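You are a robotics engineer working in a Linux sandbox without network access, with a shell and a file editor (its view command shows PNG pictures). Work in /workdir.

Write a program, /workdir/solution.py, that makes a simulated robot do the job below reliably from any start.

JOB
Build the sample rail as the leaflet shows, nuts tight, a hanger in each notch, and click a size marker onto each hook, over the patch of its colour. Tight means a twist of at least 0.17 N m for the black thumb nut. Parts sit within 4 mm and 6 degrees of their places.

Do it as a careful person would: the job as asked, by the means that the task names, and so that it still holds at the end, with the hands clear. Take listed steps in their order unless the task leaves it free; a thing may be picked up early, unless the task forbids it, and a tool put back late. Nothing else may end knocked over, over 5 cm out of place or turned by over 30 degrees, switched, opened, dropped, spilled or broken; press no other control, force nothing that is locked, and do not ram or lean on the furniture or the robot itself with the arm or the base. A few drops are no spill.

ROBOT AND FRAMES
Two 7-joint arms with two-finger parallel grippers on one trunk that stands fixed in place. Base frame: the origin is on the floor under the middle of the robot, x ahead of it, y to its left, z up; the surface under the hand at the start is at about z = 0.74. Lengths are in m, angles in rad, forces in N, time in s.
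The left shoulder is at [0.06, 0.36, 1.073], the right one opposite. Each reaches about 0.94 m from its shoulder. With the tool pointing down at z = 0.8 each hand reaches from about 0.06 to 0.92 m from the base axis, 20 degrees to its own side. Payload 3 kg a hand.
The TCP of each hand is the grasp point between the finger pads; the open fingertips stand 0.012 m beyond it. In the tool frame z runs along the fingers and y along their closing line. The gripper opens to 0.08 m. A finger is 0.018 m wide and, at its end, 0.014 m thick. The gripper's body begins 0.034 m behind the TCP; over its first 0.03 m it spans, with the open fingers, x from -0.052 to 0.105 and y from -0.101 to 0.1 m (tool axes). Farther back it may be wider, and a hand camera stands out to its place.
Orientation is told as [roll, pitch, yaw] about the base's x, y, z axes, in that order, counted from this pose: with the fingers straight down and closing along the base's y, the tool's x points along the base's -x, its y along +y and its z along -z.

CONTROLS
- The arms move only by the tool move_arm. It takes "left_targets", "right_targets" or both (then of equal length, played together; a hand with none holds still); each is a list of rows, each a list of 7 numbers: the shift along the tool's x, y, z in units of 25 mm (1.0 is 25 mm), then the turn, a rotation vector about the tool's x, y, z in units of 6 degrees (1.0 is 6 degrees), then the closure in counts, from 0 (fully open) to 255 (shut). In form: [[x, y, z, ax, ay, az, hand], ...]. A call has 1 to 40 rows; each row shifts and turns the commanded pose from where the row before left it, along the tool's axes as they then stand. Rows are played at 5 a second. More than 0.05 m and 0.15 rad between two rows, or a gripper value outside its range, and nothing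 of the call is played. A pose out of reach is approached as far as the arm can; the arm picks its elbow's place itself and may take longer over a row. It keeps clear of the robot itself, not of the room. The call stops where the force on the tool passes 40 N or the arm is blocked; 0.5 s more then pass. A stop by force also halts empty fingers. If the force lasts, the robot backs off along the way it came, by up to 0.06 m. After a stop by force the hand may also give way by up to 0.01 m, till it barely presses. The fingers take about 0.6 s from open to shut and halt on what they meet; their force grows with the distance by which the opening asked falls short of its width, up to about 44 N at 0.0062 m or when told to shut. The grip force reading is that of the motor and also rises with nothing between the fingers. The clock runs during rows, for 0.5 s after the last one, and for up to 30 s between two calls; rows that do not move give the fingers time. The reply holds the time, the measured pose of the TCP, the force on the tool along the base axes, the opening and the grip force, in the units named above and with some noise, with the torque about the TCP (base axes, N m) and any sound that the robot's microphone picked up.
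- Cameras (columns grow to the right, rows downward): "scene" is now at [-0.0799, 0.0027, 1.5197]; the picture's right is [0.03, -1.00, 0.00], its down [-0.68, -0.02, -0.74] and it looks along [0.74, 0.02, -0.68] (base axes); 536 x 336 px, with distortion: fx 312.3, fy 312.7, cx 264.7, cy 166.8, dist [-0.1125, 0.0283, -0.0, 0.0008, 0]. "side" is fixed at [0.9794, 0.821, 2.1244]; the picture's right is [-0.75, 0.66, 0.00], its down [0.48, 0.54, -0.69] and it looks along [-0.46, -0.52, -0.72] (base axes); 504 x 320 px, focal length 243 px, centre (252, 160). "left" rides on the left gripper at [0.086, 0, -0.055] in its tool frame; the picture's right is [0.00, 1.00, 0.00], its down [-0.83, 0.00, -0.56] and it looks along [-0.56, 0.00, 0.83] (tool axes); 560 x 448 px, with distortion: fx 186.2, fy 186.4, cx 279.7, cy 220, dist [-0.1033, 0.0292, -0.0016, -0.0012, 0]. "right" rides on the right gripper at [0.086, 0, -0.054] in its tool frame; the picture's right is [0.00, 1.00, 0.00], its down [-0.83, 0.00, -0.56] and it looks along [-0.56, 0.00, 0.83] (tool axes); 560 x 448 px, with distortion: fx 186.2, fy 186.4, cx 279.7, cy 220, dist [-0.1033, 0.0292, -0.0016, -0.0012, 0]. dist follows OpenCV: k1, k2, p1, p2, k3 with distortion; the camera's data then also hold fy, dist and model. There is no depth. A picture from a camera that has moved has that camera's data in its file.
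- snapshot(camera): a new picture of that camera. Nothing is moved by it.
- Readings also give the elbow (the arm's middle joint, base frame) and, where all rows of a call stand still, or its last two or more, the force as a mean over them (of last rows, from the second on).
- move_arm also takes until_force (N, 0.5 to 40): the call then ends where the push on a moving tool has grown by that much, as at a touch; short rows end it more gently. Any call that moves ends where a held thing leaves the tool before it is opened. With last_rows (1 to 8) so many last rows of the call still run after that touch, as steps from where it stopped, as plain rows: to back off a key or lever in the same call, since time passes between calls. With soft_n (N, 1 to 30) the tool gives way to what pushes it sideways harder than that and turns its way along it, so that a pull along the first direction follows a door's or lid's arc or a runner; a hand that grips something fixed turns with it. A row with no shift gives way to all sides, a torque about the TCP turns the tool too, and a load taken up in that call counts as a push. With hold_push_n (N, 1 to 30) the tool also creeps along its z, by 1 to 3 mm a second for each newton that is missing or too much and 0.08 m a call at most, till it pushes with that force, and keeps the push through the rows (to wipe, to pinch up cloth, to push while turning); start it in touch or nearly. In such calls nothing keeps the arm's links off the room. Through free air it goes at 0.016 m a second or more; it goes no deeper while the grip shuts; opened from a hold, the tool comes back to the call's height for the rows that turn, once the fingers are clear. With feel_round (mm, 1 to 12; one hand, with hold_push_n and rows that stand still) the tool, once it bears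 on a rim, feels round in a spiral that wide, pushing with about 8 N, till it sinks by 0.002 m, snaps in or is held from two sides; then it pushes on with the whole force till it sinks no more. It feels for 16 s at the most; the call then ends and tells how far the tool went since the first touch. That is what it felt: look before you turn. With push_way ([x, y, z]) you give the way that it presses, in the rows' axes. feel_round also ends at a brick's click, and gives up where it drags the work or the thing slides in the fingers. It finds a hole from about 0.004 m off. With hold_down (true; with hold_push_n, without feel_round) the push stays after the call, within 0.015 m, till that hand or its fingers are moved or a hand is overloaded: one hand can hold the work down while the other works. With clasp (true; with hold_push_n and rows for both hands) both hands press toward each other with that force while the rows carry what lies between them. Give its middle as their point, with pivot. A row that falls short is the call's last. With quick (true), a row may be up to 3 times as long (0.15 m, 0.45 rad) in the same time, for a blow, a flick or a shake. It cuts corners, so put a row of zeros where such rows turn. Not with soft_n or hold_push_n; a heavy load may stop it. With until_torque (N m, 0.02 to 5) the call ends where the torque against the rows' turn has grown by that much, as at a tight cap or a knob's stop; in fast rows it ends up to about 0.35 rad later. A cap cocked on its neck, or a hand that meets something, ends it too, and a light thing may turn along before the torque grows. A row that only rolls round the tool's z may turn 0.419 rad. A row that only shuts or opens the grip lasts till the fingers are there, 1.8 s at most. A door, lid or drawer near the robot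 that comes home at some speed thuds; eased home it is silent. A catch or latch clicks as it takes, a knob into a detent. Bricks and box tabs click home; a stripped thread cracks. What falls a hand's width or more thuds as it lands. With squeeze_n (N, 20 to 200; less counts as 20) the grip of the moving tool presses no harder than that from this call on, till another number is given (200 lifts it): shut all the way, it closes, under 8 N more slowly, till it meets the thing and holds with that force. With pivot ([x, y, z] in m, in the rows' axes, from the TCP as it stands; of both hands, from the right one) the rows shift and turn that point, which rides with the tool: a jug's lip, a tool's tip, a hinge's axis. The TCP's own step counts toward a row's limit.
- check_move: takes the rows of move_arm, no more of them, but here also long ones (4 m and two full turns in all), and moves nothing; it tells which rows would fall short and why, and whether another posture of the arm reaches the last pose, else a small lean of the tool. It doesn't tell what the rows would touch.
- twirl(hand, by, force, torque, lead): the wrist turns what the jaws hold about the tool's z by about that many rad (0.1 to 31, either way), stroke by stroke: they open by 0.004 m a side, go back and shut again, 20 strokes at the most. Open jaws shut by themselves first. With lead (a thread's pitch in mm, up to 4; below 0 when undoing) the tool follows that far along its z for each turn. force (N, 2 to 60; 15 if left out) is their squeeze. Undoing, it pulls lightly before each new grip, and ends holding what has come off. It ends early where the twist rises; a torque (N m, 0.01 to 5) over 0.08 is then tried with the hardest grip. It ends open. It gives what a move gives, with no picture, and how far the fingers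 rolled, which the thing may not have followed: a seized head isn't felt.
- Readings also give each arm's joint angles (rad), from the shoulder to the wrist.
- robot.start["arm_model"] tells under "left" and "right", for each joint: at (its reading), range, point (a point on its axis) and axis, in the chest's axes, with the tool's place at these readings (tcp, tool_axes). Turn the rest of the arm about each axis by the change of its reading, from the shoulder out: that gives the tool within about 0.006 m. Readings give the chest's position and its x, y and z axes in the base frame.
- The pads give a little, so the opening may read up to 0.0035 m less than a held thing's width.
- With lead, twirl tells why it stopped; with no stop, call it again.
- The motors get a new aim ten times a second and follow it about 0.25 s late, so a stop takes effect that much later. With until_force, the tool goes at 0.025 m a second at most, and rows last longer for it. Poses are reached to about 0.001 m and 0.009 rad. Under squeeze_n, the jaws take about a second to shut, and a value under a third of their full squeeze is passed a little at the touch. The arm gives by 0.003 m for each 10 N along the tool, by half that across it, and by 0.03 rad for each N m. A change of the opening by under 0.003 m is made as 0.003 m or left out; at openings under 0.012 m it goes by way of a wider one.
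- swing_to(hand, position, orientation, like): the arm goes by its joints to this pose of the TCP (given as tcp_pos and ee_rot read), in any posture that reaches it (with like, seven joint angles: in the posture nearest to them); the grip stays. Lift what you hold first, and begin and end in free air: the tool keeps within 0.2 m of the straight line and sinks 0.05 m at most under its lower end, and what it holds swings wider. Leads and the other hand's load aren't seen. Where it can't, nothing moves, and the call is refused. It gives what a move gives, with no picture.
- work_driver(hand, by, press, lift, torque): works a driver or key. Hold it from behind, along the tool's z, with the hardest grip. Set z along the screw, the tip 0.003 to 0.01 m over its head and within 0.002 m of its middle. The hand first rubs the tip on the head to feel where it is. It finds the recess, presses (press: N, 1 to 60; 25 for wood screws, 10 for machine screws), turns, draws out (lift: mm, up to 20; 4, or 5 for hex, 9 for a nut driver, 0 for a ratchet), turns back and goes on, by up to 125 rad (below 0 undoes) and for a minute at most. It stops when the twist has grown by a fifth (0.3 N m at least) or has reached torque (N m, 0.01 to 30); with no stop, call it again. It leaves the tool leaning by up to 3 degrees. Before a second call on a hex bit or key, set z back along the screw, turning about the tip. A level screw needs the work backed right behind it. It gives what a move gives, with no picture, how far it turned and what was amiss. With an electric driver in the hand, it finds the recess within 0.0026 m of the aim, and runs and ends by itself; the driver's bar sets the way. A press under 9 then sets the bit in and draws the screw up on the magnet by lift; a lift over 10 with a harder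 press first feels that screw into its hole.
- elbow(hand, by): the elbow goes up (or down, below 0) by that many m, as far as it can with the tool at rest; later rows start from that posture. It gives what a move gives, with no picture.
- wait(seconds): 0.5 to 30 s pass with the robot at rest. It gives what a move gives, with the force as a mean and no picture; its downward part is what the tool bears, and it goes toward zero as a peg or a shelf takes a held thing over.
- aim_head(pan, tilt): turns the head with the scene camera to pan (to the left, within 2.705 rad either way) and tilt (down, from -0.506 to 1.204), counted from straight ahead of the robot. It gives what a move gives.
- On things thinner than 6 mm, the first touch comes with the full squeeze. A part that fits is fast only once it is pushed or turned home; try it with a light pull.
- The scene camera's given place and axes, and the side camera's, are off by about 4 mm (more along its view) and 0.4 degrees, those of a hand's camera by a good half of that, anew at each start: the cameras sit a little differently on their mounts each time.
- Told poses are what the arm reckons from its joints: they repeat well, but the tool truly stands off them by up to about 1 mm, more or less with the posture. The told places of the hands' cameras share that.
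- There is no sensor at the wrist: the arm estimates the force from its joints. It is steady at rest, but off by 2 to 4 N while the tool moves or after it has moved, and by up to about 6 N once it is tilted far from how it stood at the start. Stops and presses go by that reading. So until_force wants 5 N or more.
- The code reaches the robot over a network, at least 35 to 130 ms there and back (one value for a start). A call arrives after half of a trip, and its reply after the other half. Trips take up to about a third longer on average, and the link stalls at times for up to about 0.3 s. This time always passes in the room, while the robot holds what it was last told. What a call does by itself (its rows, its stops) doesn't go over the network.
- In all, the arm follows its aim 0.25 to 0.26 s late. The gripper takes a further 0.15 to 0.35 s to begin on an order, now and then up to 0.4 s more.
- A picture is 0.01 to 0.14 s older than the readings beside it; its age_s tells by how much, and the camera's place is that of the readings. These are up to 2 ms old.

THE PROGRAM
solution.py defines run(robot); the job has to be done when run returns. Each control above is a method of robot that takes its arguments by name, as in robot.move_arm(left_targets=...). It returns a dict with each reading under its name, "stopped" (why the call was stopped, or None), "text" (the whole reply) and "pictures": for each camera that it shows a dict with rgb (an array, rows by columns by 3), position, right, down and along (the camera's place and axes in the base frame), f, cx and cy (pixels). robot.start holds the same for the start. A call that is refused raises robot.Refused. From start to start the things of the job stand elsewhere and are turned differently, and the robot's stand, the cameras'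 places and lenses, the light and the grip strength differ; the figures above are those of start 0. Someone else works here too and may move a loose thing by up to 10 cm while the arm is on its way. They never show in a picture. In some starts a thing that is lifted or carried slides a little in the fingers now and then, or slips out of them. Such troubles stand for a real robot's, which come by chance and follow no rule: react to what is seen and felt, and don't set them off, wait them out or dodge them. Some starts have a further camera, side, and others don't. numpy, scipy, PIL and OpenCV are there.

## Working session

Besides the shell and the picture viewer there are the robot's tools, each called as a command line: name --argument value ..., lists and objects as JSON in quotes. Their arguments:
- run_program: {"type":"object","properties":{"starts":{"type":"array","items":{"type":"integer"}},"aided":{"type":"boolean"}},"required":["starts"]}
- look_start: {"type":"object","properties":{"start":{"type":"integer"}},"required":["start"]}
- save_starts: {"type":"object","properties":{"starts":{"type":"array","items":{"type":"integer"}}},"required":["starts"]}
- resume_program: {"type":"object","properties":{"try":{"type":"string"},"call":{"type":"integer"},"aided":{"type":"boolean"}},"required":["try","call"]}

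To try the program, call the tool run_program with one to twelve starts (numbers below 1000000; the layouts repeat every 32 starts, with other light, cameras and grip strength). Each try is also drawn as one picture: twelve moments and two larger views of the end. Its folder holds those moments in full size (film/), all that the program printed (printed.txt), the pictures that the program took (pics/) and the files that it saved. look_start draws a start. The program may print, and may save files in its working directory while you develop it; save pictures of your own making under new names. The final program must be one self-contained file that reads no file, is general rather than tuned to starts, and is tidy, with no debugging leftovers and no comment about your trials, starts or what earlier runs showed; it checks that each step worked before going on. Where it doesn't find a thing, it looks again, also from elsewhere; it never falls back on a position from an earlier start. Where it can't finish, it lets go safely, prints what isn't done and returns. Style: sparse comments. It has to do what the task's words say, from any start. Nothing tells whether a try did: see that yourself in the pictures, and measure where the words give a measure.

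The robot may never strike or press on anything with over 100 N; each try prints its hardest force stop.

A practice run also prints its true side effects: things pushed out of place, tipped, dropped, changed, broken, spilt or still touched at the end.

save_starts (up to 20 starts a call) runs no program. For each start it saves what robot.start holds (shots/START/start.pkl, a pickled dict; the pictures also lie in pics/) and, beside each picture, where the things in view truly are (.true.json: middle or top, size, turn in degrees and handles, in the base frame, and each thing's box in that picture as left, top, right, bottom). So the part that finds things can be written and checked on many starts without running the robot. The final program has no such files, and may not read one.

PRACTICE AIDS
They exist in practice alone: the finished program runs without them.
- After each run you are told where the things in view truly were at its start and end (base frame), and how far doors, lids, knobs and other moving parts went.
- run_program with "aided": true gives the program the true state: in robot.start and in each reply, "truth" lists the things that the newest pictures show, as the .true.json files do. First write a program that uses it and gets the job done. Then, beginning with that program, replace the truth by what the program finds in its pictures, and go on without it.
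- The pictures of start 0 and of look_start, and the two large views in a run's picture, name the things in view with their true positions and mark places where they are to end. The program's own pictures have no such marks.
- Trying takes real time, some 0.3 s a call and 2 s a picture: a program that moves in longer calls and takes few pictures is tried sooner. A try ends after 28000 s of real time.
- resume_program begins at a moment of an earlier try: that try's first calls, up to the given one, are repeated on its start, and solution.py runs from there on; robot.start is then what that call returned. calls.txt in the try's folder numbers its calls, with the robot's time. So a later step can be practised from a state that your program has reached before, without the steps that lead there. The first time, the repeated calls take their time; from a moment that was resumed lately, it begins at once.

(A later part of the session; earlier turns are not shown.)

```bash
cd /workdir && cat src/40_scene.py
```

```text
# ---------------------------------------------------------------- the scene

LEVELS = (RIB_TOP, 0.0, BOARD_TOP)
LYING = turn(Y, 90 * DEG)
ON_SIDE = turn(X, 90 * DEG)
FIT_NEEDED = 0.42


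class Thing:
    def __init__(self, name, shape, pose, built=False):
        self.name, self.shape, self.pose, self.built = name, shape, pose, built
        self.certainty, self.home = 1.0, pose

    @property
    def centre(self):
        return apply(self.pose, self.shape.middle)

    @property
    def stands(self):
        return self.pose[2, 2] > 0.95 and self.centre[2] < TABLE + 0.08

    def away(self, points):
        """How far points lie outside the rectangle that the thing covers."""
        return (np.abs(apply(inv(self.pose), points) - self.shape.middle) - self.shape.half)[..., :2].max(-1)


def bounds(pieces):
    corners = [apply(pose, shape.corners) for shape, pose in pieces]
    return np.reshape([(c.min(0), c.max(0)) for c in corners], (-1, 2, 3))


def clearance(pieces, others, enough=25 * MM):
    """How far these (shape, pose) pieces keep from the others and from the table."""
    own, theirs = bounds(pieces), bounds(others)
    least = min(enough, own[:, 0, 2].min() - TABLE)
    apart = np.maximum(own[:, None, 0] - theirs[:, 1], theirs[:, 0] - own[:, None, 1]).max(2)
    for i, j in np.argwhere(apart < least):
        (shape, pose), (other, place) = pieces[i], others[j]
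        between = inv(place) @ pose
        least = min(other.least_gap(apply(between, shape.points), least),
                    shape.least_gap(apply(inv(between), other.points), least))
    return least


class Scene:
    """What is known to be on the table."""

    def __init__(self):
        self.things, self.front, self.patches = [], None, None
        self.grid = Grid((0.45, -0.72), (1.1, 0.72), 3 * MM)

    def loose(self, name):
        return [t for t in self.things if t.name == name and not t.built]

    def built(self, name):
        return [t for t in self.things if t.name == name and t.built]

    def the(self, name):
        for thing in self.things:
            if thing.name == name:
                return thing
        raise Trouble(f'the {name} is not to be seen')

    @property
    def surface(self):
        """The cells between the table's front edge and the things at its back."""
        cells = self.grid.at(TABLE)
        behind = (cells[..., 0] > self.the('leaflet').pose[0, 3] - 20 * MM) & (cells[..., 1] > self.the('leaflet').pose[1, 3] - 0.22)
        return (cells[..., 0] > self.front + 8 * MM) & ~behind

    def others(self, *skip):
        return [(t.shape, t.pose) for t in self.things if t not in skip]

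    def support(self, points):
        """The height above the table of what lies under each point."""
        return np.max([level * (self.the(name).away(points) < 0)
                       for name, level in (('board', BOARD_TOP), ('rack', BOARD_TOP), ('foot', PLATE_TOP))], axis=0)

    def note(self, name, shape, pose, score, needed=FIT_NEEDED):
        """Adds a thing if its fit is good and its place is not taken."""
        if score > needed and clearance([(shape, shift(z=6 * MM) @ pose)], self.others()) > -4.5 * MM:
            self.things.append(Thing(name, shape, pose))
            return True
        return False

    def update(self, views, overview):
        """Finds all things anew but those that are built, which stay with the foot."""
        known = {t.name: t.pose for t in self.things}
        built, self.things = [t for t in self.things if t.built], []
        self.find_fixtures(views, overview, known)
        moved = self.the('foot').pose @ inv(known.get('foot', np.eye(4)))
        for thing in built:
            thing.pose = moved @ thing.pose
        self.things += built
        self.find_hangers(views)
        for _ in range(2 - len(self.built('post'))):
            self.find_bar('post', POST, [LYING], views)
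        if not self.built('rail'):
            self.find_bar('rail', RAIL, [np.eye(4), ON_SIDE, ON_SIDE @ ON_SIDE], views)
        for colour in COLOURS:
            if not self.built(colour):
                self.find_marker(colour, views)
        self.find_nuts(views)

    def find_fixtures(self, views, overview, known):
        on_table, grid = shift(z=TABLE), self.grid

        def find(name, shape, starts, shifts=(4, 4, 0), turns=(0, 0, 1.5), seen=views):
            pose, score = best_fit(shape, starts + ([known[name]] if name in known else []), seen, shifts, turns)
            if name in known:
                moved = np.abs(apply(pose, shape.corners) - apply(known[name], shape.corners)).max()
                if score < 0.3 or not 5 * MM < moved < 0.2:
                    pose, score = known[name], 1.0
            self.note(name, shape, pose, score, 0.3)

        find('foot', FOOT, search_edges(FOOT, on_table, views, grid, range(0, 360, 2), 3))
        foot = self.the('foot').pose
        behind = Grid((foot[0, 3] + 0.06, -0.5), (1.3, 0.5), grid.cell)
        find('leaflet', LEAFLET, search_edges(LEAFLET, on_table @ turn(Y, 29 * DEG), [overview, *views], behind,
                                              range(-20, 21, 2), 6, level=TABLE), (4, 25, 0), (0, 1, 1.5), [overview, *views])
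        self.things.append(Thing('clutter', CLUTTER, frame(self.the('leaflet').pose[:3, 3])))
        find('board', BOARD, search_edges(BOARD, on_table, views, grid, range(-44, 45, 2), 3, self.others()))
        wood = grid.merge(views, TABLE + BOARD_TOP, tint_field('wood'))
        wood *= self.the('board').away(grid.at(TABLE)) > 10 * MM
        find('rack', RACK, [on_table @ pose for pose in search_patch(ndimage.grey_closing(wood, 10), grid, RACK.half[:2],
                                                                   20 * MM, range(-44, 45, 2), 3)], (5, 5, 0), (0, 0, 2))
        if self.front is None:
            self.find_front(views)
        if self.patches is None:
            places = apply(foot, PATCHES)
            votes = [[sum(v.read(v.mask(c), v.pixels(p[None, None]))[0, 0] for v in views) for c in COLOURS] for p in places]
            self.patches = [COLOURS[k] for k in linear_sum_assignment(votes, maximize=True)[1]]

    def find_front(self, views):
        """The table's front edge. It lies before whatever stands on the table."""
        self.front = min(apply(t.pose, t.shape.corners)[:, 0].min() for t in self.things if t.name != 'foot')
        grid = Grid((self.front - 0.2, -0.72), (self.front - 6 * MM, 0.72), self.grid.cell)
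        edge, score = best_fit(EDGE, search_edges(EDGE, shift(z=TABLE), views, grid, [0], 3), views, (3, 0, 0), (0, 0, 0.5))
        if score > FIT_NEEDED:
            self.front = apply(edge, EDGE.points)[:, 0].max()

    def find_hangers(self, views):
        rack = self.the('rack').pose
        slots = [rack @ shift(0, k * HANGER_PITCH, BOARD_TOP + HANGER_DROP) for k in np.arange(6) - 2.5]
        found = [fit_hanger(slot, views) for slot in slots]
        for pose, score in sorted(found, key=lambda f: -f[1])[:6 - len(self.built('hanger'))]:
            if score > 0.3:
                self.things.append(Thing('hanger', HANGER, pose))

    def find_bar(self, name, shape, attitudes, views):
        cells = self.grid.at(TABLE)
        on_board = self.the('board').away(cells) < 5 * MM
        on_table = self.surface & (np.min([self.the(n).away(cells) for n in ('board', 'rack', 'foot')], axis=0) > 10 * MM)
        found = []
        for level, attitude in itertools.product(LEVELS, attitudes):
            starts = search_edges(shape, resting(shape, attitude, level), views, self.grid, range(0, 180, 2), 4,
                                  self.others(), within=on_board if level else on_table)
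            starts = [s for s in starts if clearance([(shape, shift(z=6 * MM) @ s)], self.others()) > 0][:3]
            if shape is POST:
                starts += [turned_about(apply(s, Z * POST_LENGTH / 2), rot(Z * np.pi), s) for s in starts]
            found.append(best_fit(shape, starts, views, (4, 4, 1), (0.5, 0.5, 1.5), self.others()))
            if found[-1][1] > 0.55 and self.note(name, shape, *found[-1]):
                return
        any(self.note(name, shape, *f) for f in sorted(found, key=lambda f: -f[1]))

    def blots(self, views, measure, count, within=1):
        """The places on the table or on what lies flat on it where a measure is high over a small spot."""
        field = self.grid.merge(views, TABLE + self.support(self.grid.at(TABLE)) + 9 * MM, measure, self.others())
        field -= ndimage.grey_opening(field, 15)
        places = [spot[:3, 3] for spot in search_patch(field * self.surface * within, self.grid, (9 * MM, 9 * MM), 15 * MM, [0], count)]
        return [place + Z * (TABLE + self.support(place) + 8 * MM) for place in places]

    def find_marker(self, colour, views):
        patch = apply(self.the('foot').pose, PATCHES[self.patches.index(colour)])
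        for place in self.blots(views, tint_field(colour), 3, np.linalg.norm(self.grid.xy - patch[:2], axis=2) > 0.02):
            if self.note(colour, MARKER, *fit_marker(colour, place, nearest(views, place, self.others()))[:2], 0.25):
                return

    def find_nuts(self, views):
        found = [fit_nut(place, nearest(views, place, self.others()), self.others()) for place in self.blots(views, dark_field, 6)]
        for pose, score in sorted(found, key=lambda f: -f[1]):
            if len(self.built('nut') + self.loose('nut')) < 2:
                self.note('nut', NUT, pose, score)

    def refit(self, thing, views):
        """Measures a thing anew near its known pose. Returns how well it matches."""
        others = self.others(thing)
        if thing.name in COLOURS and not thing.built:
            pose, score, thing.certainty = fit_marker(thing.name, thing.centre, views, others)
        elif thing.name == 'nut' and not thing.built:
            pose, score = fit_nut(thing.centre, views, others)
        else:
            return self.refine(thing, views, 2)
        if score > 0.3:
            thing.pose = pose
            return self.refine(thing, views)
        return score

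    def refine(self, thing, views, slack=1.0):
        """Corrects a thing's pose within the freedom that its seat leaves it. Returns how well it matches."""
        start, axes, shifts, turns = thing.pose, None, (1.5, 1.5, 1), (1, 1, 1)
        if thing.name == 'foot':
            shifts, turns = (2, 2, 0), (0, 0, 1)
        elif thing.name == 'hanger' and thing.built:
            axes, shifts, turns = start, (1, 1, 0.7), (1, 1, 2)
        elif thing.name == 'hanger' and thing.stands:
            axes, shifts, turns = start @ shift(z=-HANGER_DROP), (1.5, 0.7, 0.2), (2.5, 0, 0.5)
        elif thing.name == 'post' and thing.built:
            axes, shifts, turns = start, (0.7, 0.7, 0.5), (0.5, 0.5, 1.5)
        elif thing.name == 'rail' and thing.built:
            axes, shifts, turns = start, (1, 1, 0.5), (0, 0, 0.3)
        elif thing.shape in (NUT, MARKER):
            turns = (3, 3, 3 * (thing.shape is MARKER))
        level = None if thing.built or axes is not None else self.levelled(thing)
        if level is not None:
            start, shifts, turns = level, (*shifts[:2], 0), (0, 0, turns[2])
        pose, score = fit(thing.shape, start, views, np.multiply(shifts, slack), np.multiply(turns, slack), axes,
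                          self.others(thing), tries=60)
        if score > 0.3:
            thing.pose = pose
        return score

    def levelled(self, thing):
        """The pose in which a thing lies flat on its support, if it nearly does."""
        axes = np.r_[thing.pose[:3, :3].T, -thing.pose[:3, :3].T]
        up = axes[axes[:, 2].argmax()]
        pose = turned_about(thing.centre, aligning(up, Z), thing.pose)
        under = bounds([(thing.shape, pose)])[0, 0, 2] - TABLE
        level = self.support(thing.centre) * (thing.name != 'foot')
        if thing.shape in (POST, RAIL) and level and under > (level + RIB_TOP) / 2:
            level = RIB_TOP
        if angle_between(up, Z) * thing.shape.radius < 2.2 * MM + 0.02 * thing.shape.radius and -6 * MM < under - level < 3 * MM:
            return shift(z=level - under) @ pose
        return None
```

```bash
cd /workdir && cat src/50_handling.py
```

```text
# ---------------------------------------------------------------- handling

PARK = (0.45, 0.5, 1.08)
SURVEYS = (((0.68, 0.38, 1.03), (0.66, 0.12, 1.02), (0.66, -0.08, 1.0), (0.69, -0.36, 1.0)),
           ((0.62, 0.28, 1.06), (0.56, 0.05, 1.0), (0.56, -0.2, 0.99), (0.76, -0.28, 0.99), (0.66, -0.48, 0.99)))
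PECKS = np.array([(0, 0), (2, 0), (-2, 0), (0, 2), (0, -2), (3.5, 0), (-3.5, 0), (2, 2), (-2, -2), (2, -2), (-2, 2)]) * MM
HOVER = 45 * MM
TOUCH = 10


class Grip:
    """A way to take a thing: the pads shut along `axis` on `point`, with the fingertips `depth` past it.

    The hand comes from above, or from the thing's own direction `up`, and is tilted about the axis.
    """

    def __init__(self, thing, point, axis, width, depth, tilt, cost=0.0, up=None):
        self.thing, self.point, self.axis, self.width, self.depth = thing, point, axis, width, depth
        self.tilt, self.cost, self.up = tilt * DEG, cost, up
        self.opening = max(width + 9 * MM, 20 * MM)

    @property
    def pose(self):
        across = self.thing.pose[:3, :3] @ self.axis
        if self.up is None:
            axes = rot(Z * (heading(across) - 90 * DEG)) @ rot(X * np.clip(across[2], -10 * DEG, 10 * DEG))
        else:
            axes = self.thing.pose[:3, :3] @ np.c_[np.cross(self.axis, self.up), self.axis, self.up]
        rise = 12 * MM * np.cos(self.tilt) + 10 * MM * abs(np.sin(self.tilt)) - self.depth
        return frame(apply(self.thing.pose, self.point) + axes[:, 2] * rise, axes @ rot(Y * self.tilt) @ TOOL_DOWN)

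    def hold(self, tool):
        """The thing's pose in the tool's frame once the pads have shut on it."""
        hold = inv(tool) @ self.thing.pose
        point = apply(hold, self.point)
        return shift(y=-point[1]) @ turned_about(point, aligning(hold[:3, :3] @ self.axis, Y), hold)


class Worker:
    """Moves, looks, takes and sets down. `failed` lists the tool poses that led to trouble in this step."""

    def __init__(self, robot):
        self.body, self.scene = Body(robot), Scene()
        self.failed, self.bound_for = [], np.eye(4)

    def obstacles(self, arm, *skip):
        pieces, other = self.scene.others(arm.held, *skip), arm.other
        if other.held:
            pieces += gripper(other.pose, other.gap) + [(FOREARM, *other.chain.forearms(other.reading('joint angles')[None]))]
        return pieces

    def awkwardness(self, arm, poses):
        """A cost for each tool pose, endless where the joints or the forearm have no room."""
        costs, obstacles = [], self.obstacles(arm)
        for pose, room, angles, forearm in zip(poses, *arm.chain.solve(poses)):
            free = clearance([(FOREARM, forearm)], obstacles, 40 * MM) if room > 0.04 else 0
            twist = wrap(arm.lean_and_spin(pose)[1] - heading(pose[:3, 3] - arm.chain.shoulder))
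            failures = sum(distance(pose, f) < 0.08 and np.linalg.norm(rotvec(inv(pose) @ f)) < 0.4 for f in self.failed)
            costs.append(max(0.0, 1 - room / 0.35) ** 2 + 0.15 * twist ** 2 + (2 - free / (20 * MM)) ** 2 + 2 * failures
                         if free > 12 * MM else np.inf)
        return np.array(costs)

    def raised(self, arm, pose, height):
        """A pose lifted to a height, and drawn toward the shoulder as far as the reach demands."""
        if pose[2, 3] >= height:
            return pose
        inward = unit((arm.chain.shoulder - pose[:3, 3]) * (1, 1, 0))
        poses = [frame(inward * d + Z * (height - pose[2, 3])) @ pose for d in np.arange(0, 0.15, 0.015)]
        return poses[np.argmax(arm.chain.solve(poses)[0] > 0.04)]

    def route(self, arm, goal):
        """The lowest way up, across and down on which the arm and its load keep clear."""
        obstacles = self.obstacles(arm)

        def room(pose, forearm):
            return clearance(arm.pieces(pose) + [(FOREARM, forearm)], obstacles)

        def clear(start, end, needed):
            poses = arm.way(start, end, 15 * MM, 0.1)
            reach, angles, forearms = arm.chain.solve(poses)
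            return reach.min() > min(reaches.min(), 0) - 0.3 and np.abs(np.diff(angles, axis=0)).max(initial=0) < 1.5 \
                and all(room(*at) > needed for at in zip(poses, forearms))

        reaches, _, ends = arm.chain.solve([arm.aim, goal])
        leaving, arriving = (min(room(*at), 15 * MM) - 2 * MM for at in zip((arm.aim, goal), ends))
        for height in np.r_[0, np.arange(min(arm.aim[2, 3], goal[2, 3]) + 0.03, 1.25, 0.03)]:
            up, over = self.raised(arm, arm.aim, height), self.raised(arm, goal, height)
            across = 15 * MM if height else max(min(leaving, arriving), 8 * MM)
            if clear(up, over, across) and clear(arm.aim, up, leaving) and clear(over, goal, arriving):
                return [p for p in (up, over) if p is not arm.aim and p is not goal] + [goal]
        raise Trouble(f'there is no clear way for the {arm.side} arm')

    def park(self, arm):
        place = np.multiply(PARK, (1, arm.outward, 1))
        if np.linalg.norm(arm.aim[:3, 3] - place) > 0.02:
            try:
                way = self.route(arm, tool_pose(place))
            except Trouble:
                back = arm.aim @ shift(z=-30 * MM)
                way = [back, self.raised(arm, back, 1.1), tool_pose(place)]
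            arm.move(*way)
        if abs(arm.reading('joint angles')[2]) > 0.35 and arm.pose[2, 3] > 1 or np.linalg.norm(arm.pose[:3, 3] - place) > 0.02:
            self.body.call('swing_to', hand=arm.side, position=list(place), orientation=[0, 0, 0], like=list(arm.chain.zero))
            arm.aim = arm.pose

    def move(self, arm, *goals, **options):
        stopped = arm.move(*goals, **options)
        if stopped and (stopped != 'out of reach' or distance(arm.pose, goals[-1]) > 10 * MM):
            raise Trouble(f'the {arm.side} arm was stopped: {stopped}')

    def travel(self, arm, goal):
        if not arm.other.held:
            self.park(arm.other)
        self.bound_for = goal
        self.move(arm, *self.route(arm, goal), rest=2)
        sag = arm.chain.forward(arm.chain.solve([goal])[1])[1][0, 3, 2] - arm.reading('elbow')[2]
        if sag > 15 * MM and not arm.held:
            self.body.call('elbow', hand=arm.side, by=float(sag))
            arm.move(arm.pose, rest=1)
        arm.aim = arm.pose

    def survey(self, needed):
        """Finds everything on the table; looks again from elsewhere while something that is needed is missing."""
        views = []
        for places in SURVEYS:
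            for place in places:
                arm = self.body.nearer_arm(place)
                self.travel(arm, tool_pose(place))
                views.append(arm.look())
            self.park(arm)
            try:
                self.scene.update(views, View(self.body.snapshot('scene')))
            except Trouble:
                if places is SURVEYS[-1]:
                    raise
                continue
            if all(len(self.scene.loose(name)) >= needed.count(name) for name in needed):
                return

    def look_at(self, arm, point, turned, back=55 * MM):
        """A view of a point, with the camera swung by `turned` degrees off the line from the shoulder."""
        ahead = heading(point - arm.chain.shoulder)
        options = list(itertools.product((0, -20, 20, -40, 40), (0, 15, 30), (0, 35, 70, 120, 170)))
        poses = [frame(point, rot(Z * ahead) @ rot(Y * -lean * DEG)) @ tool_pose(Z * (back + more * MM), (turned + swing) * DEG)
                 for swing, lean, more in options]
        costs = self.awkwardness(arm, poses) + np.abs(options) @ (0.04, 0.02, 0.02)
        for k in np.argsort(costs):
            if costs[k] < np.inf and clearance(arm.pieces(poses[k]), self.obstacles(arm)) > 15 * MM:
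                self.travel(arm, poses[k])
                return arm.look()
        raise Trouble('a place is out of sight')

    def inspect(self, arm, thing, point=None, back=55 * MM):
        """Measures a thing from two sides, and the loose things next to it. Returns the views."""
        point = thing.centre if point is None else point
        if arm.gap < 0.05:
            arm.open()
        views = [self.look_at(arm, point, turned, back) for turned in (35, -35)]
        score = self.scene.refit(thing, views)
        if score > 0.3 and thing.certainty < 0.3:
            turned = wrap(heading(thing.pose[:3, 2]) - heading(point - arm.chain.shoulder), np.pi) / DEG
            views.append(self.look_at(arm, thing.centre, turned, 40 * MM))
            score = self.scene.refit(thing, views)
        if score < 0.33:
            raise Missing(thing)
        for other in self.scene.things:
            if other.shape in (NUT, MARKER) and not other.built and 0 < np.linalg.norm(other.centre - thing.centre) < 0.06:
                self.scene.refit(other, views)
        return views

    @staticmethod
    def tightness(tools, opening, obstacles):
        """A cost for how near the gripper comes to things at these poses, endless where it touches."""
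        room = min(clearance(gripper(tool, opening), obstacles, 8 * MM) for tool in tools)
        return ((8 * MM - room) / (4 * MM)) ** 2 if room > -0.5 * MM else np.inf

    def choose(self, arm, grips, goals, also=()):
        """The least cost of a grip with one of the thing's `goals` for it, and the two. The poses `also` come on top."""
        def backed(tools):
            return [tool @ shift(z=-back) for tool in tools for back in (0, 0.012, 0.026, HOVER)]

        def strain(tools):
            return self.awkwardness(arm, [t @ shift(z=-back) for t in tools for back in (0, HOVER)]).reshape(-1, 2).max(1)

        best = (np.inf, None, None)
        costs = strain([g.pose for g in grips]) + [g.cost for g in grips] if grips else []
        for k in np.argsort(costs):
            grip, cost = grips[k], costs[k]
            if cost >= best[0]:
                break
            obstacles, tool_at = self.obstacles(arm, grip.thing), inv(grip.hold(grip.pose))
            tools = [grip.pose, *(pose @ tool_at for pose in also)]
            cost += self.tightness(backed(tools), grip.opening, obstacles) + (strain(tools[1:]).max() if also else 0)
            options = [(extra, goal) for extra, goal in goals(grip) if cost + extra < best[0]] if cost < best[0] else []
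            if not options:
                continue
            tools = [goal @ tool_at for _, goal in options]
            totals = cost + strain(tools) + [extra for extra, _ in options]
            for j in np.argsort(totals):
                if totals[j] < best[0]:
                    total = totals[j] + self.tightness(backed([tools[j]]), grip.opening, obstacles)
                    best = min(best, (total, grip, options[j][1]), key=lambda b: b[0])
        return best

    def grasp(self, arm, grip, views=()):
        """Looks once more from just above, then shuts the fingers on the thing."""
        thing = grip.thing
        arm.open(grip.opening)
        self.travel(arm, grip.pose @ shift(z=-HOVER))
        view = arm.look()
        self.scene.refine(thing, [*views, view], 1 if views else 2)
        if fit(thing.shape, thing.pose, [view], 0.5, 0.2, others=self.obstacles(arm, thing), tries=4)[1] < 0.3:
            raise Missing(thing)
        self.move(arm, grip.pose @ shift(z=-0.7 * HOVER), step=15 * MM)
        if arm.move(grip.pose, step=5 * MM, until_force=TOUCH):
            if distance(arm.pose, grip.pose) > 3 * MM:
                raise Trouble(f'something is in the way to the {thing.name}')
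            arm.move(arm.pose @ shift(z=-1 * MM))
        tool = arm.pose
        arm.open(0, squeeze_n=200)
        if not -3.5 * MM < arm.gap - grip.width < 2.5 * MM:
            arm.open(grip.opening)
            raise Trouble(f'the {thing.name} is not between the pads')
        arm.grip, arm.hold = grip, grip.hold(tool)

    def take(self, arm, grip, views=()):
        self.grasp(arm, grip, views)
        grip.thing.home = grip.thing.pose
        self.move(arm, self.raised(arm, arm.aim, arm.aim[2, 3] + 25 * MM), step=12 * MM)

    def pick(self, thing, grips, goals, views=(), also=(), aids=()):
        """Takes a thing in a grip that suits one of its goals. Returns the arm and that goal.

        If it lies wrongly for that, the other hand first lifts it in one of the `aids` and holds it out.
        """
        nearer = self.body.nearer_arm(thing.centre)
        for arm in (nearer, nearer.other):
            _, grip, goal = self.choose(arm, grips, goals, also)
            if grip:
                self.take(arm, grip, views)
                return arm, goal
        helper = self.hold_out(thing, aids, grips, goals, views, also)
        arm = helper.other
        _, grip, goal = self.choose(arm, grips, goals, also)
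        if not grip:
            raise Trouble(f'the {arm.side} hand cannot take the {thing.name} over')
        self.grasp(arm, grip)
        self.release(helper, 70 * MM)
        arm.hold = grip.hold(arm.pose)
        helper.grip, thing.home = None, self.scene.upright_place(thing)
        self.park(helper)
        return arm, goal

    def hold_out(self, thing, aids, grips, goals, views, also):
        """Lifts a thing in one of the aids and holds it where the other hand can take it. Returns the arm."""
        lying, plans = thing.pose, []
        aids = [aid for aid in aids if any(clearance(gripper(shift(z=1) @ aid.pose, aid.opening),
                                                     gripper(shift(z=1) @ g.pose, g.opening)) > 15 * MM for g in grips)]
        for helper in self.body.arms:
            if not aids or self.awkwardness(helper, [aid.pose for aid in aids]).min() == np.inf:
                continue
            offers = []
            for y, z, roll, yaw in itertools.product((-0.15, 0, 0.15), (1.02, 1.1), (45, 90), (0, 180)):
                thing.pose = shift(0.62, y, z) @ turn(X, helper.outward * roll * DEG) @ turn(Z, yaw * DEG)
                if clearance([(thing.shape, thing.pose)], self.scene.others(thing)) > 20 * MM:
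                    offers.append((self.choose(helper.other, grips, goals, also)[0] + 5 * (z - 1), thing.pose))
            thing.pose = lying
            plans.append((*self.choose(helper, aids, lambda aid: [
                offer for offer in offers if (offer[1] @ inv(aid.hold(aid.pose)))[1, 2] * helper.outward < 0.1]), helper))
        _, aid, offer, helper = min(plans, key=lambda plan: plan[0], default=[None] * 4)
        if not aid:
            self.bound_for = frame(thing.centre)
            raise Trouble(f'no grip on the {thing.name} will do')
        self.take(helper, aid, views)
        self.travel(helper, offer @ inv(helper.hold))
        self.check_hold(helper)
        thing.pose = helper.pose @ helper.hold
        return helper

    def check_hold(self, arm):
        """Notices if the held thing has slid in the fingers. Returns the view."""
        thing = arm.held
        if arm.gap < max(arm.grip.width - 6 * MM, 1 * MM):
            raise Trouble(f'the {thing.name} slipped out')
        view = arm.look()
        known = view.tool @ arm.hold
        shifts = 1 + 1.7 * np.abs(view.tool[2, :3])
        pose, score = fit(thing.shape, known, [view], shifts * (1, 0.2, 1), (0.2, 2 + 2 * (thing.shape.radius < 0.03), 0.2), view.tool)
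        GAIN[:] = score, fit(thing.shape, known, [view], 0.3, 0.1, view.tool, tries=4)[1]  #dev
        if score > max(fit(thing.shape, known, [view], 0.3, 0.1, view.tool, tries=4)[1] + 0.1, 0.3):
            arm.hold = inv(view.tool) @ pose
        view.blocks.append((thing.shape, view.tool @ arm.hold))
        return view

    def bring(self, arm, pose):
        """Takes the held thing exactly to a pose near by."""
        self.move(arm, pose @ inv(arm.hold), step=15 * MM)
        arm.settle(pose @ inv(arm.hold))

    def insert(self, arm, goal, entry):
        """Lowers the held thing into a seat that it meets `entry` above its goal; where it bears on the rim,
        tries the places around. Returns the goal as found."""
        def left():
            return (arm.pose @ arm.hold)[2, 3] - goal[2, 3]

        across = unit(arm.aim[:3, 1] * (1, 1, 0))
        for peck in PECKS:
            aimed = frame(peck @ [np.cross(across, Z), across]) @ goal
            self.bring(arm, shift(z=entry + 4 * MM) @ aimed)
            stopped = arm.move(shift(z=-left() - 3 * MM) @ arm.aim, step=min(entry / 4, 4 * MM), until_force=8)
            arm.aim = arm.pose
            if 'left the tool' in str(stopped):
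                break
            if left() < min(0.62 * entry, 8 * MM):
                return aimed
            self.move(arm, shift(z=entry + 6 * MM - left()) @ arm.aim, step=10 * MM, rest=1)
            self.check_hold(arm)
        raise Trouble(f'the {arm.held.name} does not go into its seat')

    def release(self, arm, back=HOVER):
        arm.held.pose = arm.pose @ arm.hold
        opening, arm.grip = arm.grip.opening, None
        arm.open(opening)
        arm.move(arm.aim @ shift(z=-back), step=20 * MM)

    def set_down(self, arm, goal):
        self.travel(arm, shift(z=30 * MM) @ goal @ inv(arm.hold))
        self.check_hold(arm)
        self.bring(arm, shift(z=15 * MM) @ goal)
        if arm.move(goal @ inv(arm.hold), step=3 * MM, until_force=7):
            arm.move(shift(z=1 * MM) @ arm.pose)
        self.release(arm)

    def recover(self):
        """Leaves both hands empty and clear: what they still hold goes back onto the table."""
        for arm in self.body.arms:
            arm.aim = arm.pose
            if arm.held and (arm.gap < 1 * MM or arm.held.name == 'foot'):
                self.release(arm, 20 * MM)
        for arm in sorted(self.body.arms, key=lambda arm: bool(arm.held)):
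            if arm.held:
                self.set_down(arm, arm.held.home)
            self.park(arm)
            arm.open()
GAIN = [0, 0]  #dev
```

```bash
cd /workdir && cat src/60_foot.py && cat src/70_job.py
```

```text
# ---------------------------------------------------------------- walking the foot into reach

HEEL = FOOT.half[0]
SWEEPS = [(end, way * 6 * MM * drive, way * 3.5 * DEG * (not drive)) for end in (-1, 1) for drive in (0, 1) for way in (-1, 1)]


def walked(place, spin, end, drive, angle):
    """The foot's middle and direction (complex numbers) once one end has pushed it or swung it about the other."""
    turned = spin * np.exp(1j * angle)
    return place + drive * spin + end * HEEL * (turned - spin), turned


class Floorplan:
    """Where the foot may go, and how well each place suits the building."""

    def __init__(self, scene, arms):
        self.front, self.grid = scene.front, Grid((0.3, -0.8), (1.3, 0.8), 3 * MM)
        self.left, self.right = (arm.chain.shoulder[:2] @ [1, 1j] for arm in arms)
        points = np.concatenate([apply(pose, shape.points) for shape, pose in scene.others(scene.the('foot'))])
        self.low_room, self.high_room = (self.room(points[chosen]) for chosen in (points[:, 2] < 0.795, points[:, 2] > 0.795))
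        palms = [apply(t.pose, np.outer(np.linspace(-0.1, 0.1, 30), Y)) for t in scene.loose('hanger') + scene.loose('rail')]
        self.pick_room = self.room(np.concatenate(palms or [np.zeros((1, 3))]))
        rim = FOOT.points[FOOT.points[:, 2] < 1 * MM][:, :2] @ [1, 1j]
        self.rim = np.r_[rim[::8], FOOT.corners[FOOT.corners[:, 2] == 0][:, :2] @ [1, 1j]]

    def cells(self, places):
        return tuple(np.clip(((part - low) / self.grid.cell + 0.5).astype(int), 0, size - 1)
                     for part, low, size in zip((places.real, places.imag), self.grid.low, self.grid.shape))

    def room(self, points):
        free = np.ones(self.grid.shape, bool)
        free[self.cells(points[:, :2] @ [1, 1j])] = False
        return np.float32(ndimage.distance_transform_edt(free) * self.grid.cell)

    def margin(self, place, spin):
        return np.min([self.low_room[self.cells(place + spin * point)] for point in self.rim], axis=0)

    def flaws(self, place, spin):
        """The foot is to stand across the table, with every notch in reach of both arms and room to thread hangers."""
        leftward = spin * np.sign(spin.imag)
        near, far = place + leftward * NOTCHES[-1], place - leftward * NOTCHES[-1]
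        sockets = [place + end * leftward * SOCKET_X for end in (1, -1)]
        stretch = [np.abs(near - self.right), np.abs(far - self.left), np.abs(sockets[0] - self.right) - 0.045]
        crowding = [2 * (self.front + HEEL * np.abs(spin.real) + FOOT.half[1] * np.abs(spin.imag) - place.real),
                    *(0.06 - self.pick_room[self.cells(socket)] for socket in sockets),
                    *(0.05 - self.high_room[self.cells(near - 1j * spin * d)] for d in (-0.12, 0.1, 0.17, 0.24)),
                    0.3 * (self.front + 0.125 - place.real)]
        return ((np.maximum(np.subtract(stretch, 0.77), 0) / (25 * MM)) ** 2).sum(0) \
            + ((np.maximum(crowding, 0) / (12 * MM)) ** 2).sum(0) + (np.angle(leftward / 1j) / (20 * DEG)) ** 2

    def allowed(self, place, spin, end):
        """How far along each row of poses a hand can take the foot by this end."""
        socket, heel = place + end * SOCKET_X * spin, place - end * HEEL * spin
        margin = self.margin(place, spin)
        free = ((np.minimum(np.abs(socket - self.left), np.abs(socket - self.right)) < 0.81)
                & (margin >= np.minimum(margin[:, :1], 9 * MM)) & (self.high_room[self.cells(socket)] > 0.06)
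                & (place.real > self.front + 0.05) & (heel.real - FOOT.half[1] * np.abs(spin.imag) > self.front + 8 * MM))
        palms = [np.min([self.high_room[self.cells(socket + way * spin * d)] for d in (-0.085, -0.045, 0.045, 0.085)], axis=0) > 0.035
                 for way in (1, 1j)]
        return np.any([np.cumprod(free & palm, axis=1) for palm in palms], axis=0)

    def plan(self, pose):
        """The moves (end, drive, angle) to the place that is best for its number of moves, and that place's flaws."""
        place, spin = np.array([pose[:2, 3] @ [1, 1j]]), np.array([pose[:2, 0] @ [1, 1j]])
        paths, seen, counts = [[]], np.zeros(0, complex), np.arange(27)
        best = (self.flaws(place, spin)[0], [])
        for depth in range(1, 15):
            if depth >= best[0] + len(best[1]) or not paths:
                break
            found = []
            for k, (end, drive, angle) in enumerate(SWEEPS):
                p, s = walked(place[:, None], spin[:, None], end, drive * counts, angle * counts)
                parent, count = np.nonzero(self.allowed(p, s, end))
                found.append((p[parent, count], s[parent, count], parent, count, np.full(len(count), k)))
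            p, s, parent, count, sweep = (np.concatenate(part) for part in zip(*found))
            flaws = self.flaws(p, s)
            order = np.argsort(flaws)
            keys = (np.round(p / (10 * MM)) + 1000 * np.round(np.angle(s) / (5 * DEG)))[order]
            first = np.sort(np.unique(keys, return_index=True)[1])
            first = first[~np.isin(keys[first], seen) | (first == 0)][:2500]
            seen, kept = np.r_[seen, keys[first]], order[first]
            place, spin = p[kept], s[kept]
            paths = [paths[parent[i]] + [np.multiply(SWEEPS[sweep[i]], (1, count[i], count[i]))] for i in kept]
            if paths and flaws[kept[0]] + depth < best[0] + len(best[1]):
                best = (flaws[kept[0]], paths[0])
        return best[1], best[0]


def foot_way(pose, end, drive, angle):
    """The foot's poses along a move."""
    shares = np.linspace(0, 1, 2 + int(abs(drive) / (15 * MM) + abs(angle) / (3 * DEG)))
    return [pose @ shift(x=share * drive - end * HEEL) @ turn(Z, share * angle) @ shift(x=end * HEEL) for share in shares]


# ---------------------------------------------------------------- the job

SOCKETS = {1: -SOCKET_X, 2: SOCKET_X}
POST_SEAT, NUT_ENTRY, MARKER_SEAT = 9 * MM, 6 * MM, 16 * MM
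RAIL_HEIGHT = TABLE + POST_SEAT + POST_LENGTH
THREADED, TWIST = 24 * MM, 0.25


def spun(pose, count, cost=0.0):
    return [(cost, pose @ turn(Z, k * 2 * np.pi / count)) for k in range(count)]


def bar_grips(thing, points, faces, depth, tilts):
    """Grips across a bar; `points` pairs places with their costs, `faces` axes with the widths along them."""
    return [Grip(thing, point, sign * axis, width, depth, tilt, cost + extra)
            for axis, width in faces if abs(thing.pose[2, :3] @ axis) < 0.6
            for sign in (-1, 1) for point, cost in points for tilt, extra in tilts]


class Job(Worker):
    """The steps of the leaflet. `done` holds the part of each finished step."""

    def __init__(self, robot):
        super().__init__(robot)
        self.done = {}

    def to_do(self):
        notches = range(6)
        if ('rail',) in self.done:
            notches = sorted(notches, key=lambda k: self.notch(k)[1, 3])
        steps = [('foot',), *(('post', n) for n in SOCKETS), ('rail',), *((kind, n) for n in SOCKETS for kind in ('nut', 'tight nut')),
                 *(('hanger', k) for k in notches), *(('marker', colour) for colour in COLOURS)]
        return [step for step in steps if step not in self.done]

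    def perform(self, step):
        work = {'foot': self.place_foot, 'post': self.set_post, 'rail': self.lay_rail, 'nut': self.set_nut,
                'tight nut': self.tighten, 'hanger': self.hang, 'marker': self.mark}[step[0]]
        for tries_left in reversed(range(5)):
            try:
                if not self.scene.things or tries_left < 4:
                    self.recover()
                    self.survey([s[1] if s[0] == 'marker' else s[0] for s in self.to_do() if s[0] != 'tight nut'])
                self.done[step] = work(*step[1:])
                return
            except Trouble as trouble:
                print(*step, '-', trouble)
                if not tries_left:
                    raise

    def build(self):
        while self.to_do():
            self.perform(self.to_do()[0])

    def fetch(self, name, near):
        """The loose part of that name that lies nearest to a point, and the arm to take it."""
        things = self.scene.loose(name)
        if not things:
            raise Trouble(f'no {name} is to be seen')
        thing = min(things, key=lambda t: np.linalg.norm(t.centre - near))
        return thing, self.body.nearer_arm(thing.centre)

    def accept(self, arm, thing, seat, within=4 * MM):
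        """Counts a part as built if it is seen in its seat, at a glance or from two sides."""
        thing.built, place = True, apply(seat, thing.shape.middle)
        for sides in ((), (35, -35)):
            thing.pose = seat
            views = [self.look_at(arm, seat[:3, 3] if thing.shape is HANGER else place, turned) for turned in sides] or [arm.look()]
            if self.scene.refine(thing, views, 2) > 0.33 and np.abs(thing.centre - place).max() < within:
                return thing
        thing.built = False
        raise Trouble(f'the {thing.name} does not sit in its place')

    def place_foot(self):
        foot = self.scene.the('foot')
        floorplan = Floorplan(self.scene, self.body.arms)
        for _ in range(20):
            moves, _ = floorplan.plan(foot.pose)
            if not moves:
                return foot
            self.walk(foot, *moves[0])
        raise Trouble('the foot does not come into place')

    def walk(self, foot, end, drive, angle):
        """Lifts one end of the foot a little by its socket and moves it."""
        socket = np.array([end * SOCKET_X, 0, SOCKET_TOP])
        grips = bar_grips(foot, [(socket, 0)], [(X, 27 * MM), (Y, 27 * MM)], 23 * MM, [(t, abs(t) / 30) for t in (0, -15, 15, -28, 28)])
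        for share in (1, 0.6, 0.3):
            way, options = foot_way(foot.pose, end, share * drive, share * angle), []
            for arm, grip in itertools.product(self.body.arms, grips):
                tools = [pose @ inv(foot.pose) @ grip.pose for pose in (*way[::4], way[-1])]
                if np.abs(np.diff([arm.lean_and_spin(tool)[1] for tool in tools])).max() < 1:
                    cost = grip.cost + self.awkwardness(arm, tools).max()
                    if cost < np.inf:
                        options.append((cost + self.tightness([gripper(t, 0.045) for t in tools], foot), arm, grip))
            cost, arm, grip = min(options, key=lambda option: option[0], default=(np.inf, None, None))
            if cost < np.inf:
                break
        else:
            raise Trouble('no grip on the foot will do')
        grip.opening = 0.045
        self.grasp(arm, grip)
        way, hand = foot_way(foot.pose, end, share * drive, share * angle), inv(foot.pose) @ arm.aim
        half, lifted = (shift(-end * HEEL) @ turn(Y, -end * tilt * DEG) @ shift(end * HEEL) @ hand for tilt in (1.4, 2.8))
        stopped = arm.play([way[0] @ half, way[0] @ lifted, *(pose @ lifted for pose in way)])
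        arm.move(arm.aim @ inv(lifted) @ hand, step=4 * MM)
        arm.hold = inv(arm.pose) @ flat(*(arm.pose @ arm.hold)[:2, 3], TABLE, heading((arm.pose @ arm.hold)[:3, 0]))
        self.release(arm)
        view = self.look_at(arm, apply(foot.pose, socket / 3), 0, 0.12)
        if stopped or self.scene.refine(foot, [view], 3) < 0.3:
            raise Trouble('the foot did not follow')

    def set_post(self, number):
        foot, socket = self.scene.the('foot'), np.array([SOCKETS[number], 0, SOCKET_TOP])
        post, arm = self.fetch('post', foot.centre)
        self.inspect(arm, foot, apply(foot.pose, socket))
        seat = foot.pose @ shift(SOCKETS[number], 0, POST_SEAT)
        views = self.inspect(arm, post, apply(post.pose, Z * 0.11), 0.08)
        grips = bar_grips(post, [(Z * 0.146, 0), (Z * 0.12, 1), (Z * 0.095, 2)], [(X, 18 * MM), (Y, 18 * MM)], 8 * MM,
                          [(t, abs(abs(t) - 10) / 15) for t in range(-30, 31, 10)])
        grip, goal = self.choose(arm, grips, lambda grip: spun(seat, 4))
        self.take(arm, grip, views)
        depth = SOCKET_TOP - POST_SEAT
        for _ in range(2):
            self.travel(arm, shift(z=depth + 25 * MM) @ goal @ inv(arm.hold))
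            self.check_hold(arm)
            if self.lower(arm, goal, depth):
                break
        else:
            raise Trouble('the post does not enter its socket')
        self.release(arm, 60 * MM)
        return self.accept(arm, post, seat)

    def stud(self, number):
        return apply(self.done['post', number].pose, Z * (POST_LENGTH + STUD_LENGTH))

    def lay_rail(self):
        rail, arm = self.fetch('rail', self.scene.the('foot').centre)
        for number in SOCKETS:
            self.inspect(arm, self.done['post', number], self.stud(number), 45 * MM)
        first, second = map(self.stud, SOCKETS)
        seat = flat(*(first + second)[:2] / 2, RAIL_HEIGHT, heading(second - first))
        views = self.inspect(arm, rail, back=0.1)
        points = [(np.array([x * MM, 0, 7 * MM]), abs(x) / 30) for x in (0, -20, 20, -40, 40)]
        depth = 2 * MM if abs(rail.pose[2, 1]) > 0.7 else 4 * MM
        grips = bar_grips(rail, points, [(Y, 8.4 * MM)], depth, [(t, abs(t) / 20) for t in range(-30, 31, 10)])
        points = [(np.array([x * MM, 0, 9 * MM]), abs(x) / 30) for x in (0, -40, 40)]
        grips += bar_grips(rail, points, [(Z, 18 * MM)], 4 * MM, [(t, abs(t) / 20) for t in range(-30, 31, 10)])
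        grip, goal = self.choose(arm, grips, lambda grip: spun(seat, 2))
        self.take(arm, grip, views)
        for _ in range(2):
            self.travel(arm, shift(z=STUD_LENGTH + 20 * MM) @ goal @ inv(arm.hold))
            self.check_hold(arm)
            if self.lower(arm, goal, STUD_LENGTH):
                break
        else:
            raise Trouble('the rail does not go onto the studs')
        self.release(arm, 70 * MM)
        return self.accept(arm, rail, seat)

    def set_nut(self, number):
        nut, arm = self.fetch('nut', self.stud(number))
        self.inspect(arm, self.done['post', number], self.stud(number), 45 * MM)
        seat = flat(*self.stud(number)[:2], RAIL_HEIGHT + STUD_LENGTH + NUT_HEIGHT / 2 - NUT_ENTRY, 0)
        views = self.inspect(arm, nut)
        axes = [rot(Z * angle * DEG) @ X for angle in range(0, 360, 15)]
        grips = [Grip(nut, np.zeros(3), axis, 24 * MM, 4.5 * MM, tilt, abs(tilt) / 25 + 30 * (nut.pose[2, :3] @ axis) ** 2)
                 for axis in axes if abs(nut.pose[2, :3] @ axis) < 0.4 for tilt in (0, -15, 15, -30, 30, -42, 42)]
        grip, goal = self.choose(arm, grips, lambda grip: spun(seat, 12) + spun(seat @ turn(X, np.pi), 12))
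        self.take(arm, grip, views)
        for _ in range(2):
            self.travel(arm, shift(z=NUT_ENTRY + 15 * MM) @ goal @ inv(arm.hold))
            self.check_hold(arm)
            if self.lower(arm, goal, NUT_ENTRY):
                break
        else:
            raise Trouble('the nut does not go onto its stud')
        self.release(arm)
        return self.accept(arm, nut, seat)

    def tighten(self, number):
        nut = self.done['nut', number]
        arm = self.body.nearer_arm(nut.centre)
        self.inspect(arm, nut, back=45 * MM)
        seat = flat(*nut.centre[:2], RAIL_HEIGHT + EYE_HEIGHT + NUT_HEIGHT / 2, 0)
        height = np.clip(nut.centre[2] - seat[2, 3], 0, NUT_ENTRY) + 9 * MM
        tool = tool_pose(seat[:3, 3] + Z * height, heading(nut.centre - arm.chain.shoulder))
        arm.open(0.036)
        self.travel(arm, shift(z=30 * MM) @ tool)
        self.move(arm, tool, step=5 * MM, until_force=TOUCH)
        arm.settle(tool)
        for _ in range(6):
            stopped = self.body.call('twirl', hand=arm.side, by=31, force=15, torque=TWIST, lead=1.0)['stopped']
            arm.aim = arm.pose
            if stopped:
                break
        self.move(arm, shift(z=HOVER) @ arm.aim, step=20 * MM)
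        if 'rose to the torque' not in str(stopped):
            raise Trouble(f'the nut is not tight: {stopped}')
        self.scene.refine(nut, [arm.look()], 2)
        if nut.centre[2] > seat[2, 3] + 2.5 * MM:
            raise Trouble('the nut is not down on the rail')
        return nut

    def notch(self, number):
        """A hanger's pose in a notch; its hook opens away from the patches."""
        return self.done['rail',].pose @ shift(NOTCHES[number], 0, NOTCH_FLOOR) @ turn(Z, 90 * DEG)

    def hang(self, number):
        """Threads a hanger under the rail at a free notch that the arm reaches, and slides it along to its own."""
        rail = self.done['rail',]
        hanger, arm = self.fetch('hanger', rail.centre)
        if not self.scene.built('hanger'):
            self.inspect(arm, rail, back=0.08)
        entries = [self.notch(step[1]) @ shift(-THREADING, 0, THREADED) for step in self.to_do() if step[0] == 'hanger']
        entry = next((e for e in entries if arm.range_to(e[:3, 3]) < 0.76), entries[-1])
        grips = bar_grips(hanger, [(np.zeros(3), 0)], [(Y, 7 * MM)], 2 * MM, [(t, abs(t) / 15) for t in range(-20, 21, 10)])
        grips = [g for g in grips if self.awkwardness(arm, [entry @ inv(g.hold(g.pose))])[0] < np.inf]
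        grip, _ = self.choose(arm, grips, lambda grip: [(0, shift(z=7.5 * MM) @ self.notch(number))])
        self.take(arm, grip)
        self.travel(arm, entry @ inv(arm.hold))
        way_in = [entry, entry @ shift(THREADING - 45 * MM), self.notch(number) @ shift(-45 * MM, 0, THREADED)]
        self.move(arm, *(pose @ inv(arm.hold) for pose in way_in), step=25 * MM, rest=2)
        self.scene.refine(rail, [self.check_hold(arm)])
        seat = self.notch(number)
        self.bring(arm, seat @ shift(-25 * MM, 0, THREADED))
        way = [seat @ shift(x * MM, 0, z) @ inv(arm.hold) for x, z in ((-6, THREADED), (0, 15 * MM), (0, 8 * MM))]
        if arm.move(*way, step=4 * MM, until_force=8):
            if distance(arm.pose, way[-1]) > 7 * MM:
                arm.move(way[0], *(pose @ inv(arm.hold) for pose in way_in[::-1]), step=15 * MM)
                raise Trouble('the hanger does not go into its notch')
            arm.move(shift(z=1 * MM) @ arm.pose)
        self.release(arm)
        return self.accept(arm, hanger, seat, 6 * MM)

    def free_spots(self, arm, marker):
        """Places on the table or the board where a marker can be set down and taken again from any side."""
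        room, spots = Shape([drum(30, 2, 30)], step=6), []
        low, high = self.scene.the('board').centre[1] - 0.1, self.scene.the('rack').centre[1]
        for x, y in Grid((self.scene.front + 0.06, low), (0.85, high), 0.02).xy.reshape(-1, 2):
            place = np.array([x, y, TABLE])
            if 0.45 < arm.range_to(place) < 0.76:
                levels = {self.scene.support(place + offset * 22 * MM) for offset in (X + Y, X - Y, Y - X, -X - Y)}
                place[2] += max(levels)
                if len(levels) == 1 and self.scene.clearance([(room, frame(place))], marker) > 1 * MM:
                    crowd = min(np.linalg.norm((t.centre - place)[:2]) for t in self.scene.things
                                if t is not marker and t.name != 'board')
                    spots.append((arm.range_to(place) + 0.3 * np.linalg.norm(place - marker.centre) - min(crowd, 0.1), place))
        return [place for _, place in sorted(spots, key=lambda spot: spot[0])[:12:4]]

    def turnings(self, grip, spots):
        """Poses to let a marker go in, so that it comes to stand more upright than it does, with their costs."""
        hold, options = grip.hold(grip.pose), []
        for tilt in range(-30, 51, 5):
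            tool = tool_pose((0, 0, 0), 0, tilt * DEG)
            up = (tool @ hold)[2, :3]
            side = np.abs(up).argmax()
            topple = angle_between(np.abs(up), np.eye(3)[side]) / DEG
            steps_left = 1 if side < 2 else 0 if up[2] > 0 else 2
            lowest = bounds([(MARKER, tool @ hold), *gripper(tool, grip.opening)[:2]])[:, 0, 2]
            if topple < 26:
                fall = (lowest[0] - lowest.min()) / (3 * MM)
                options.append((20 * steps_left + (topple / 15) ** 2 + (tilt / 50) ** 2 + fall ** 2,
                                shift(z=1 * MM - lowest.min()) @ tool @ hold))
        return [(cost, flat(*spot, yaw * DEG) @ pose) for cost, pose in sorted(options, key=lambda option: option[0])[:2]
                for spot in spots for yaw in range(0, 360, 45)]

    def mark(self, colour):
        hanger = self.done['hanger', self.scene.patches.index(colour)]
        marker, arm = self.fetch(colour, hanger.centre)
        faces = [(Y, 16 * MM), (X, 28 * MM)]
        for _ in range(5):
            views = self.inspect(arm, marker)
            grips = bar_grips(marker, [(np.zeros(3), 0)], faces, 6.5 * MM, [(t, abs(t) / 20) for t in range(-40, 41, 10)])
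            grips = [g for g in grips if g.hold(g.pose)[2, 2] < -np.cos(22 * DEG)]
            try:
                if grips:
                    grip, goal = self.choose(arm, grips, lambda grip: spun(hanger.pose @ shift(z=MARKER_SEAT), 2, grip.width / 0.012))
                    break
            except Trouble:
                pass
            spots = self.free_spots(arm, marker)
            grips = bar_grips(marker, [(Z * 2 * MM, 0)], [*faces, (Z, 20 * MM)], 6.5 * MM,
                              [(t, (t / 45) ** 2) for t in range(-30, 51, 10)])
            grip, goal = self.choose(arm, grips, lambda grip: self.turnings(grip, spots))
            self.take(arm, grip, views)
            self.set_down(arm, goal)
        else:
            raise Trouble('the marker does not come to stand upright')
        self.take(arm, grip, views)
        flip = inv(hanger.pose) @ goal
        self.travel(arm, shift(z=50 * MM) @ goal @ inv(arm.hold))
        if self.scene.refine(hanger, [self.check_hold(arm)], 1.5) < 0.3:
            raise Trouble('the hook is not to be seen')
        goal = flat(*apply(hanger.pose, Z * MARKER_SEAT), heading((hanger.pose @ flip)[:3, 0]))
        self.bring(arm, shift(z=11 * MM) @ goal)
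        self.body.heard = ''
        self.press(arm, goal @ inv(arm.hold), 19)
        if (arm.pose @ arm.hold)[2, 3] - goal[2, 3] > 5 * MM:
            raise Trouble('the marker does not go onto its hook')
        tool = arm.pose
        self.release(arm, 30 * MM)
        if 'snap' not in self.body.heard:
            arm.open(0)
            top = frame(marker.centre + Z * (MARKER.half[2] + 12 * MM), aligning(tool[:3, 2], -Z) @ tool[:3, :3])
            if self.awkwardness(arm, [top])[0] == np.inf:
                top[:3, :3] = tool[:3, :3]
            self.move(arm, shift(z=6 * MM) @ top, step=10 * MM)
            self.press(arm, top, 30)
            self.move(arm, arm.aim @ shift(z=-30 * MM), step=20 * MM)
        arm.open()
        if 'snap' not in self.body.heard:
            raise Trouble('the marker did not click')
        return self.accept(arm, marker, goal)

    def press(self, arm, tool, force):
        """Presses down at about this tool pose till a snap is heard or the force is reached, then eases off."""
        free = arm.reading('ft_force')[2]
        arm.move(shift(z=-1 * MM) @ tool, step=2.5 * MM, until_force=8)
        for _ in range(14):
            missing = force - (arm.reading('ft_force')[2] - free)
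            if 'snap' in self.body.heard or missing < 1:
                break
            if arm.move(shift(z=-np.clip(missing / 2.5, 1, 2.5) * MM) @ arm.aim, rest=1):
                break
        arm.move(arm.pose, step=5 * MM)


def run(robot):
    job = Job(robot)
    try:
        job.build()
    except Trouble:
        print('Not done:', ', '.join(' '.join(map(str, step)) for step in job.to_do()))
    try:
        job.recover()
    except Trouble as trouble:
        print('Could not clear the hands:', trouble)
```

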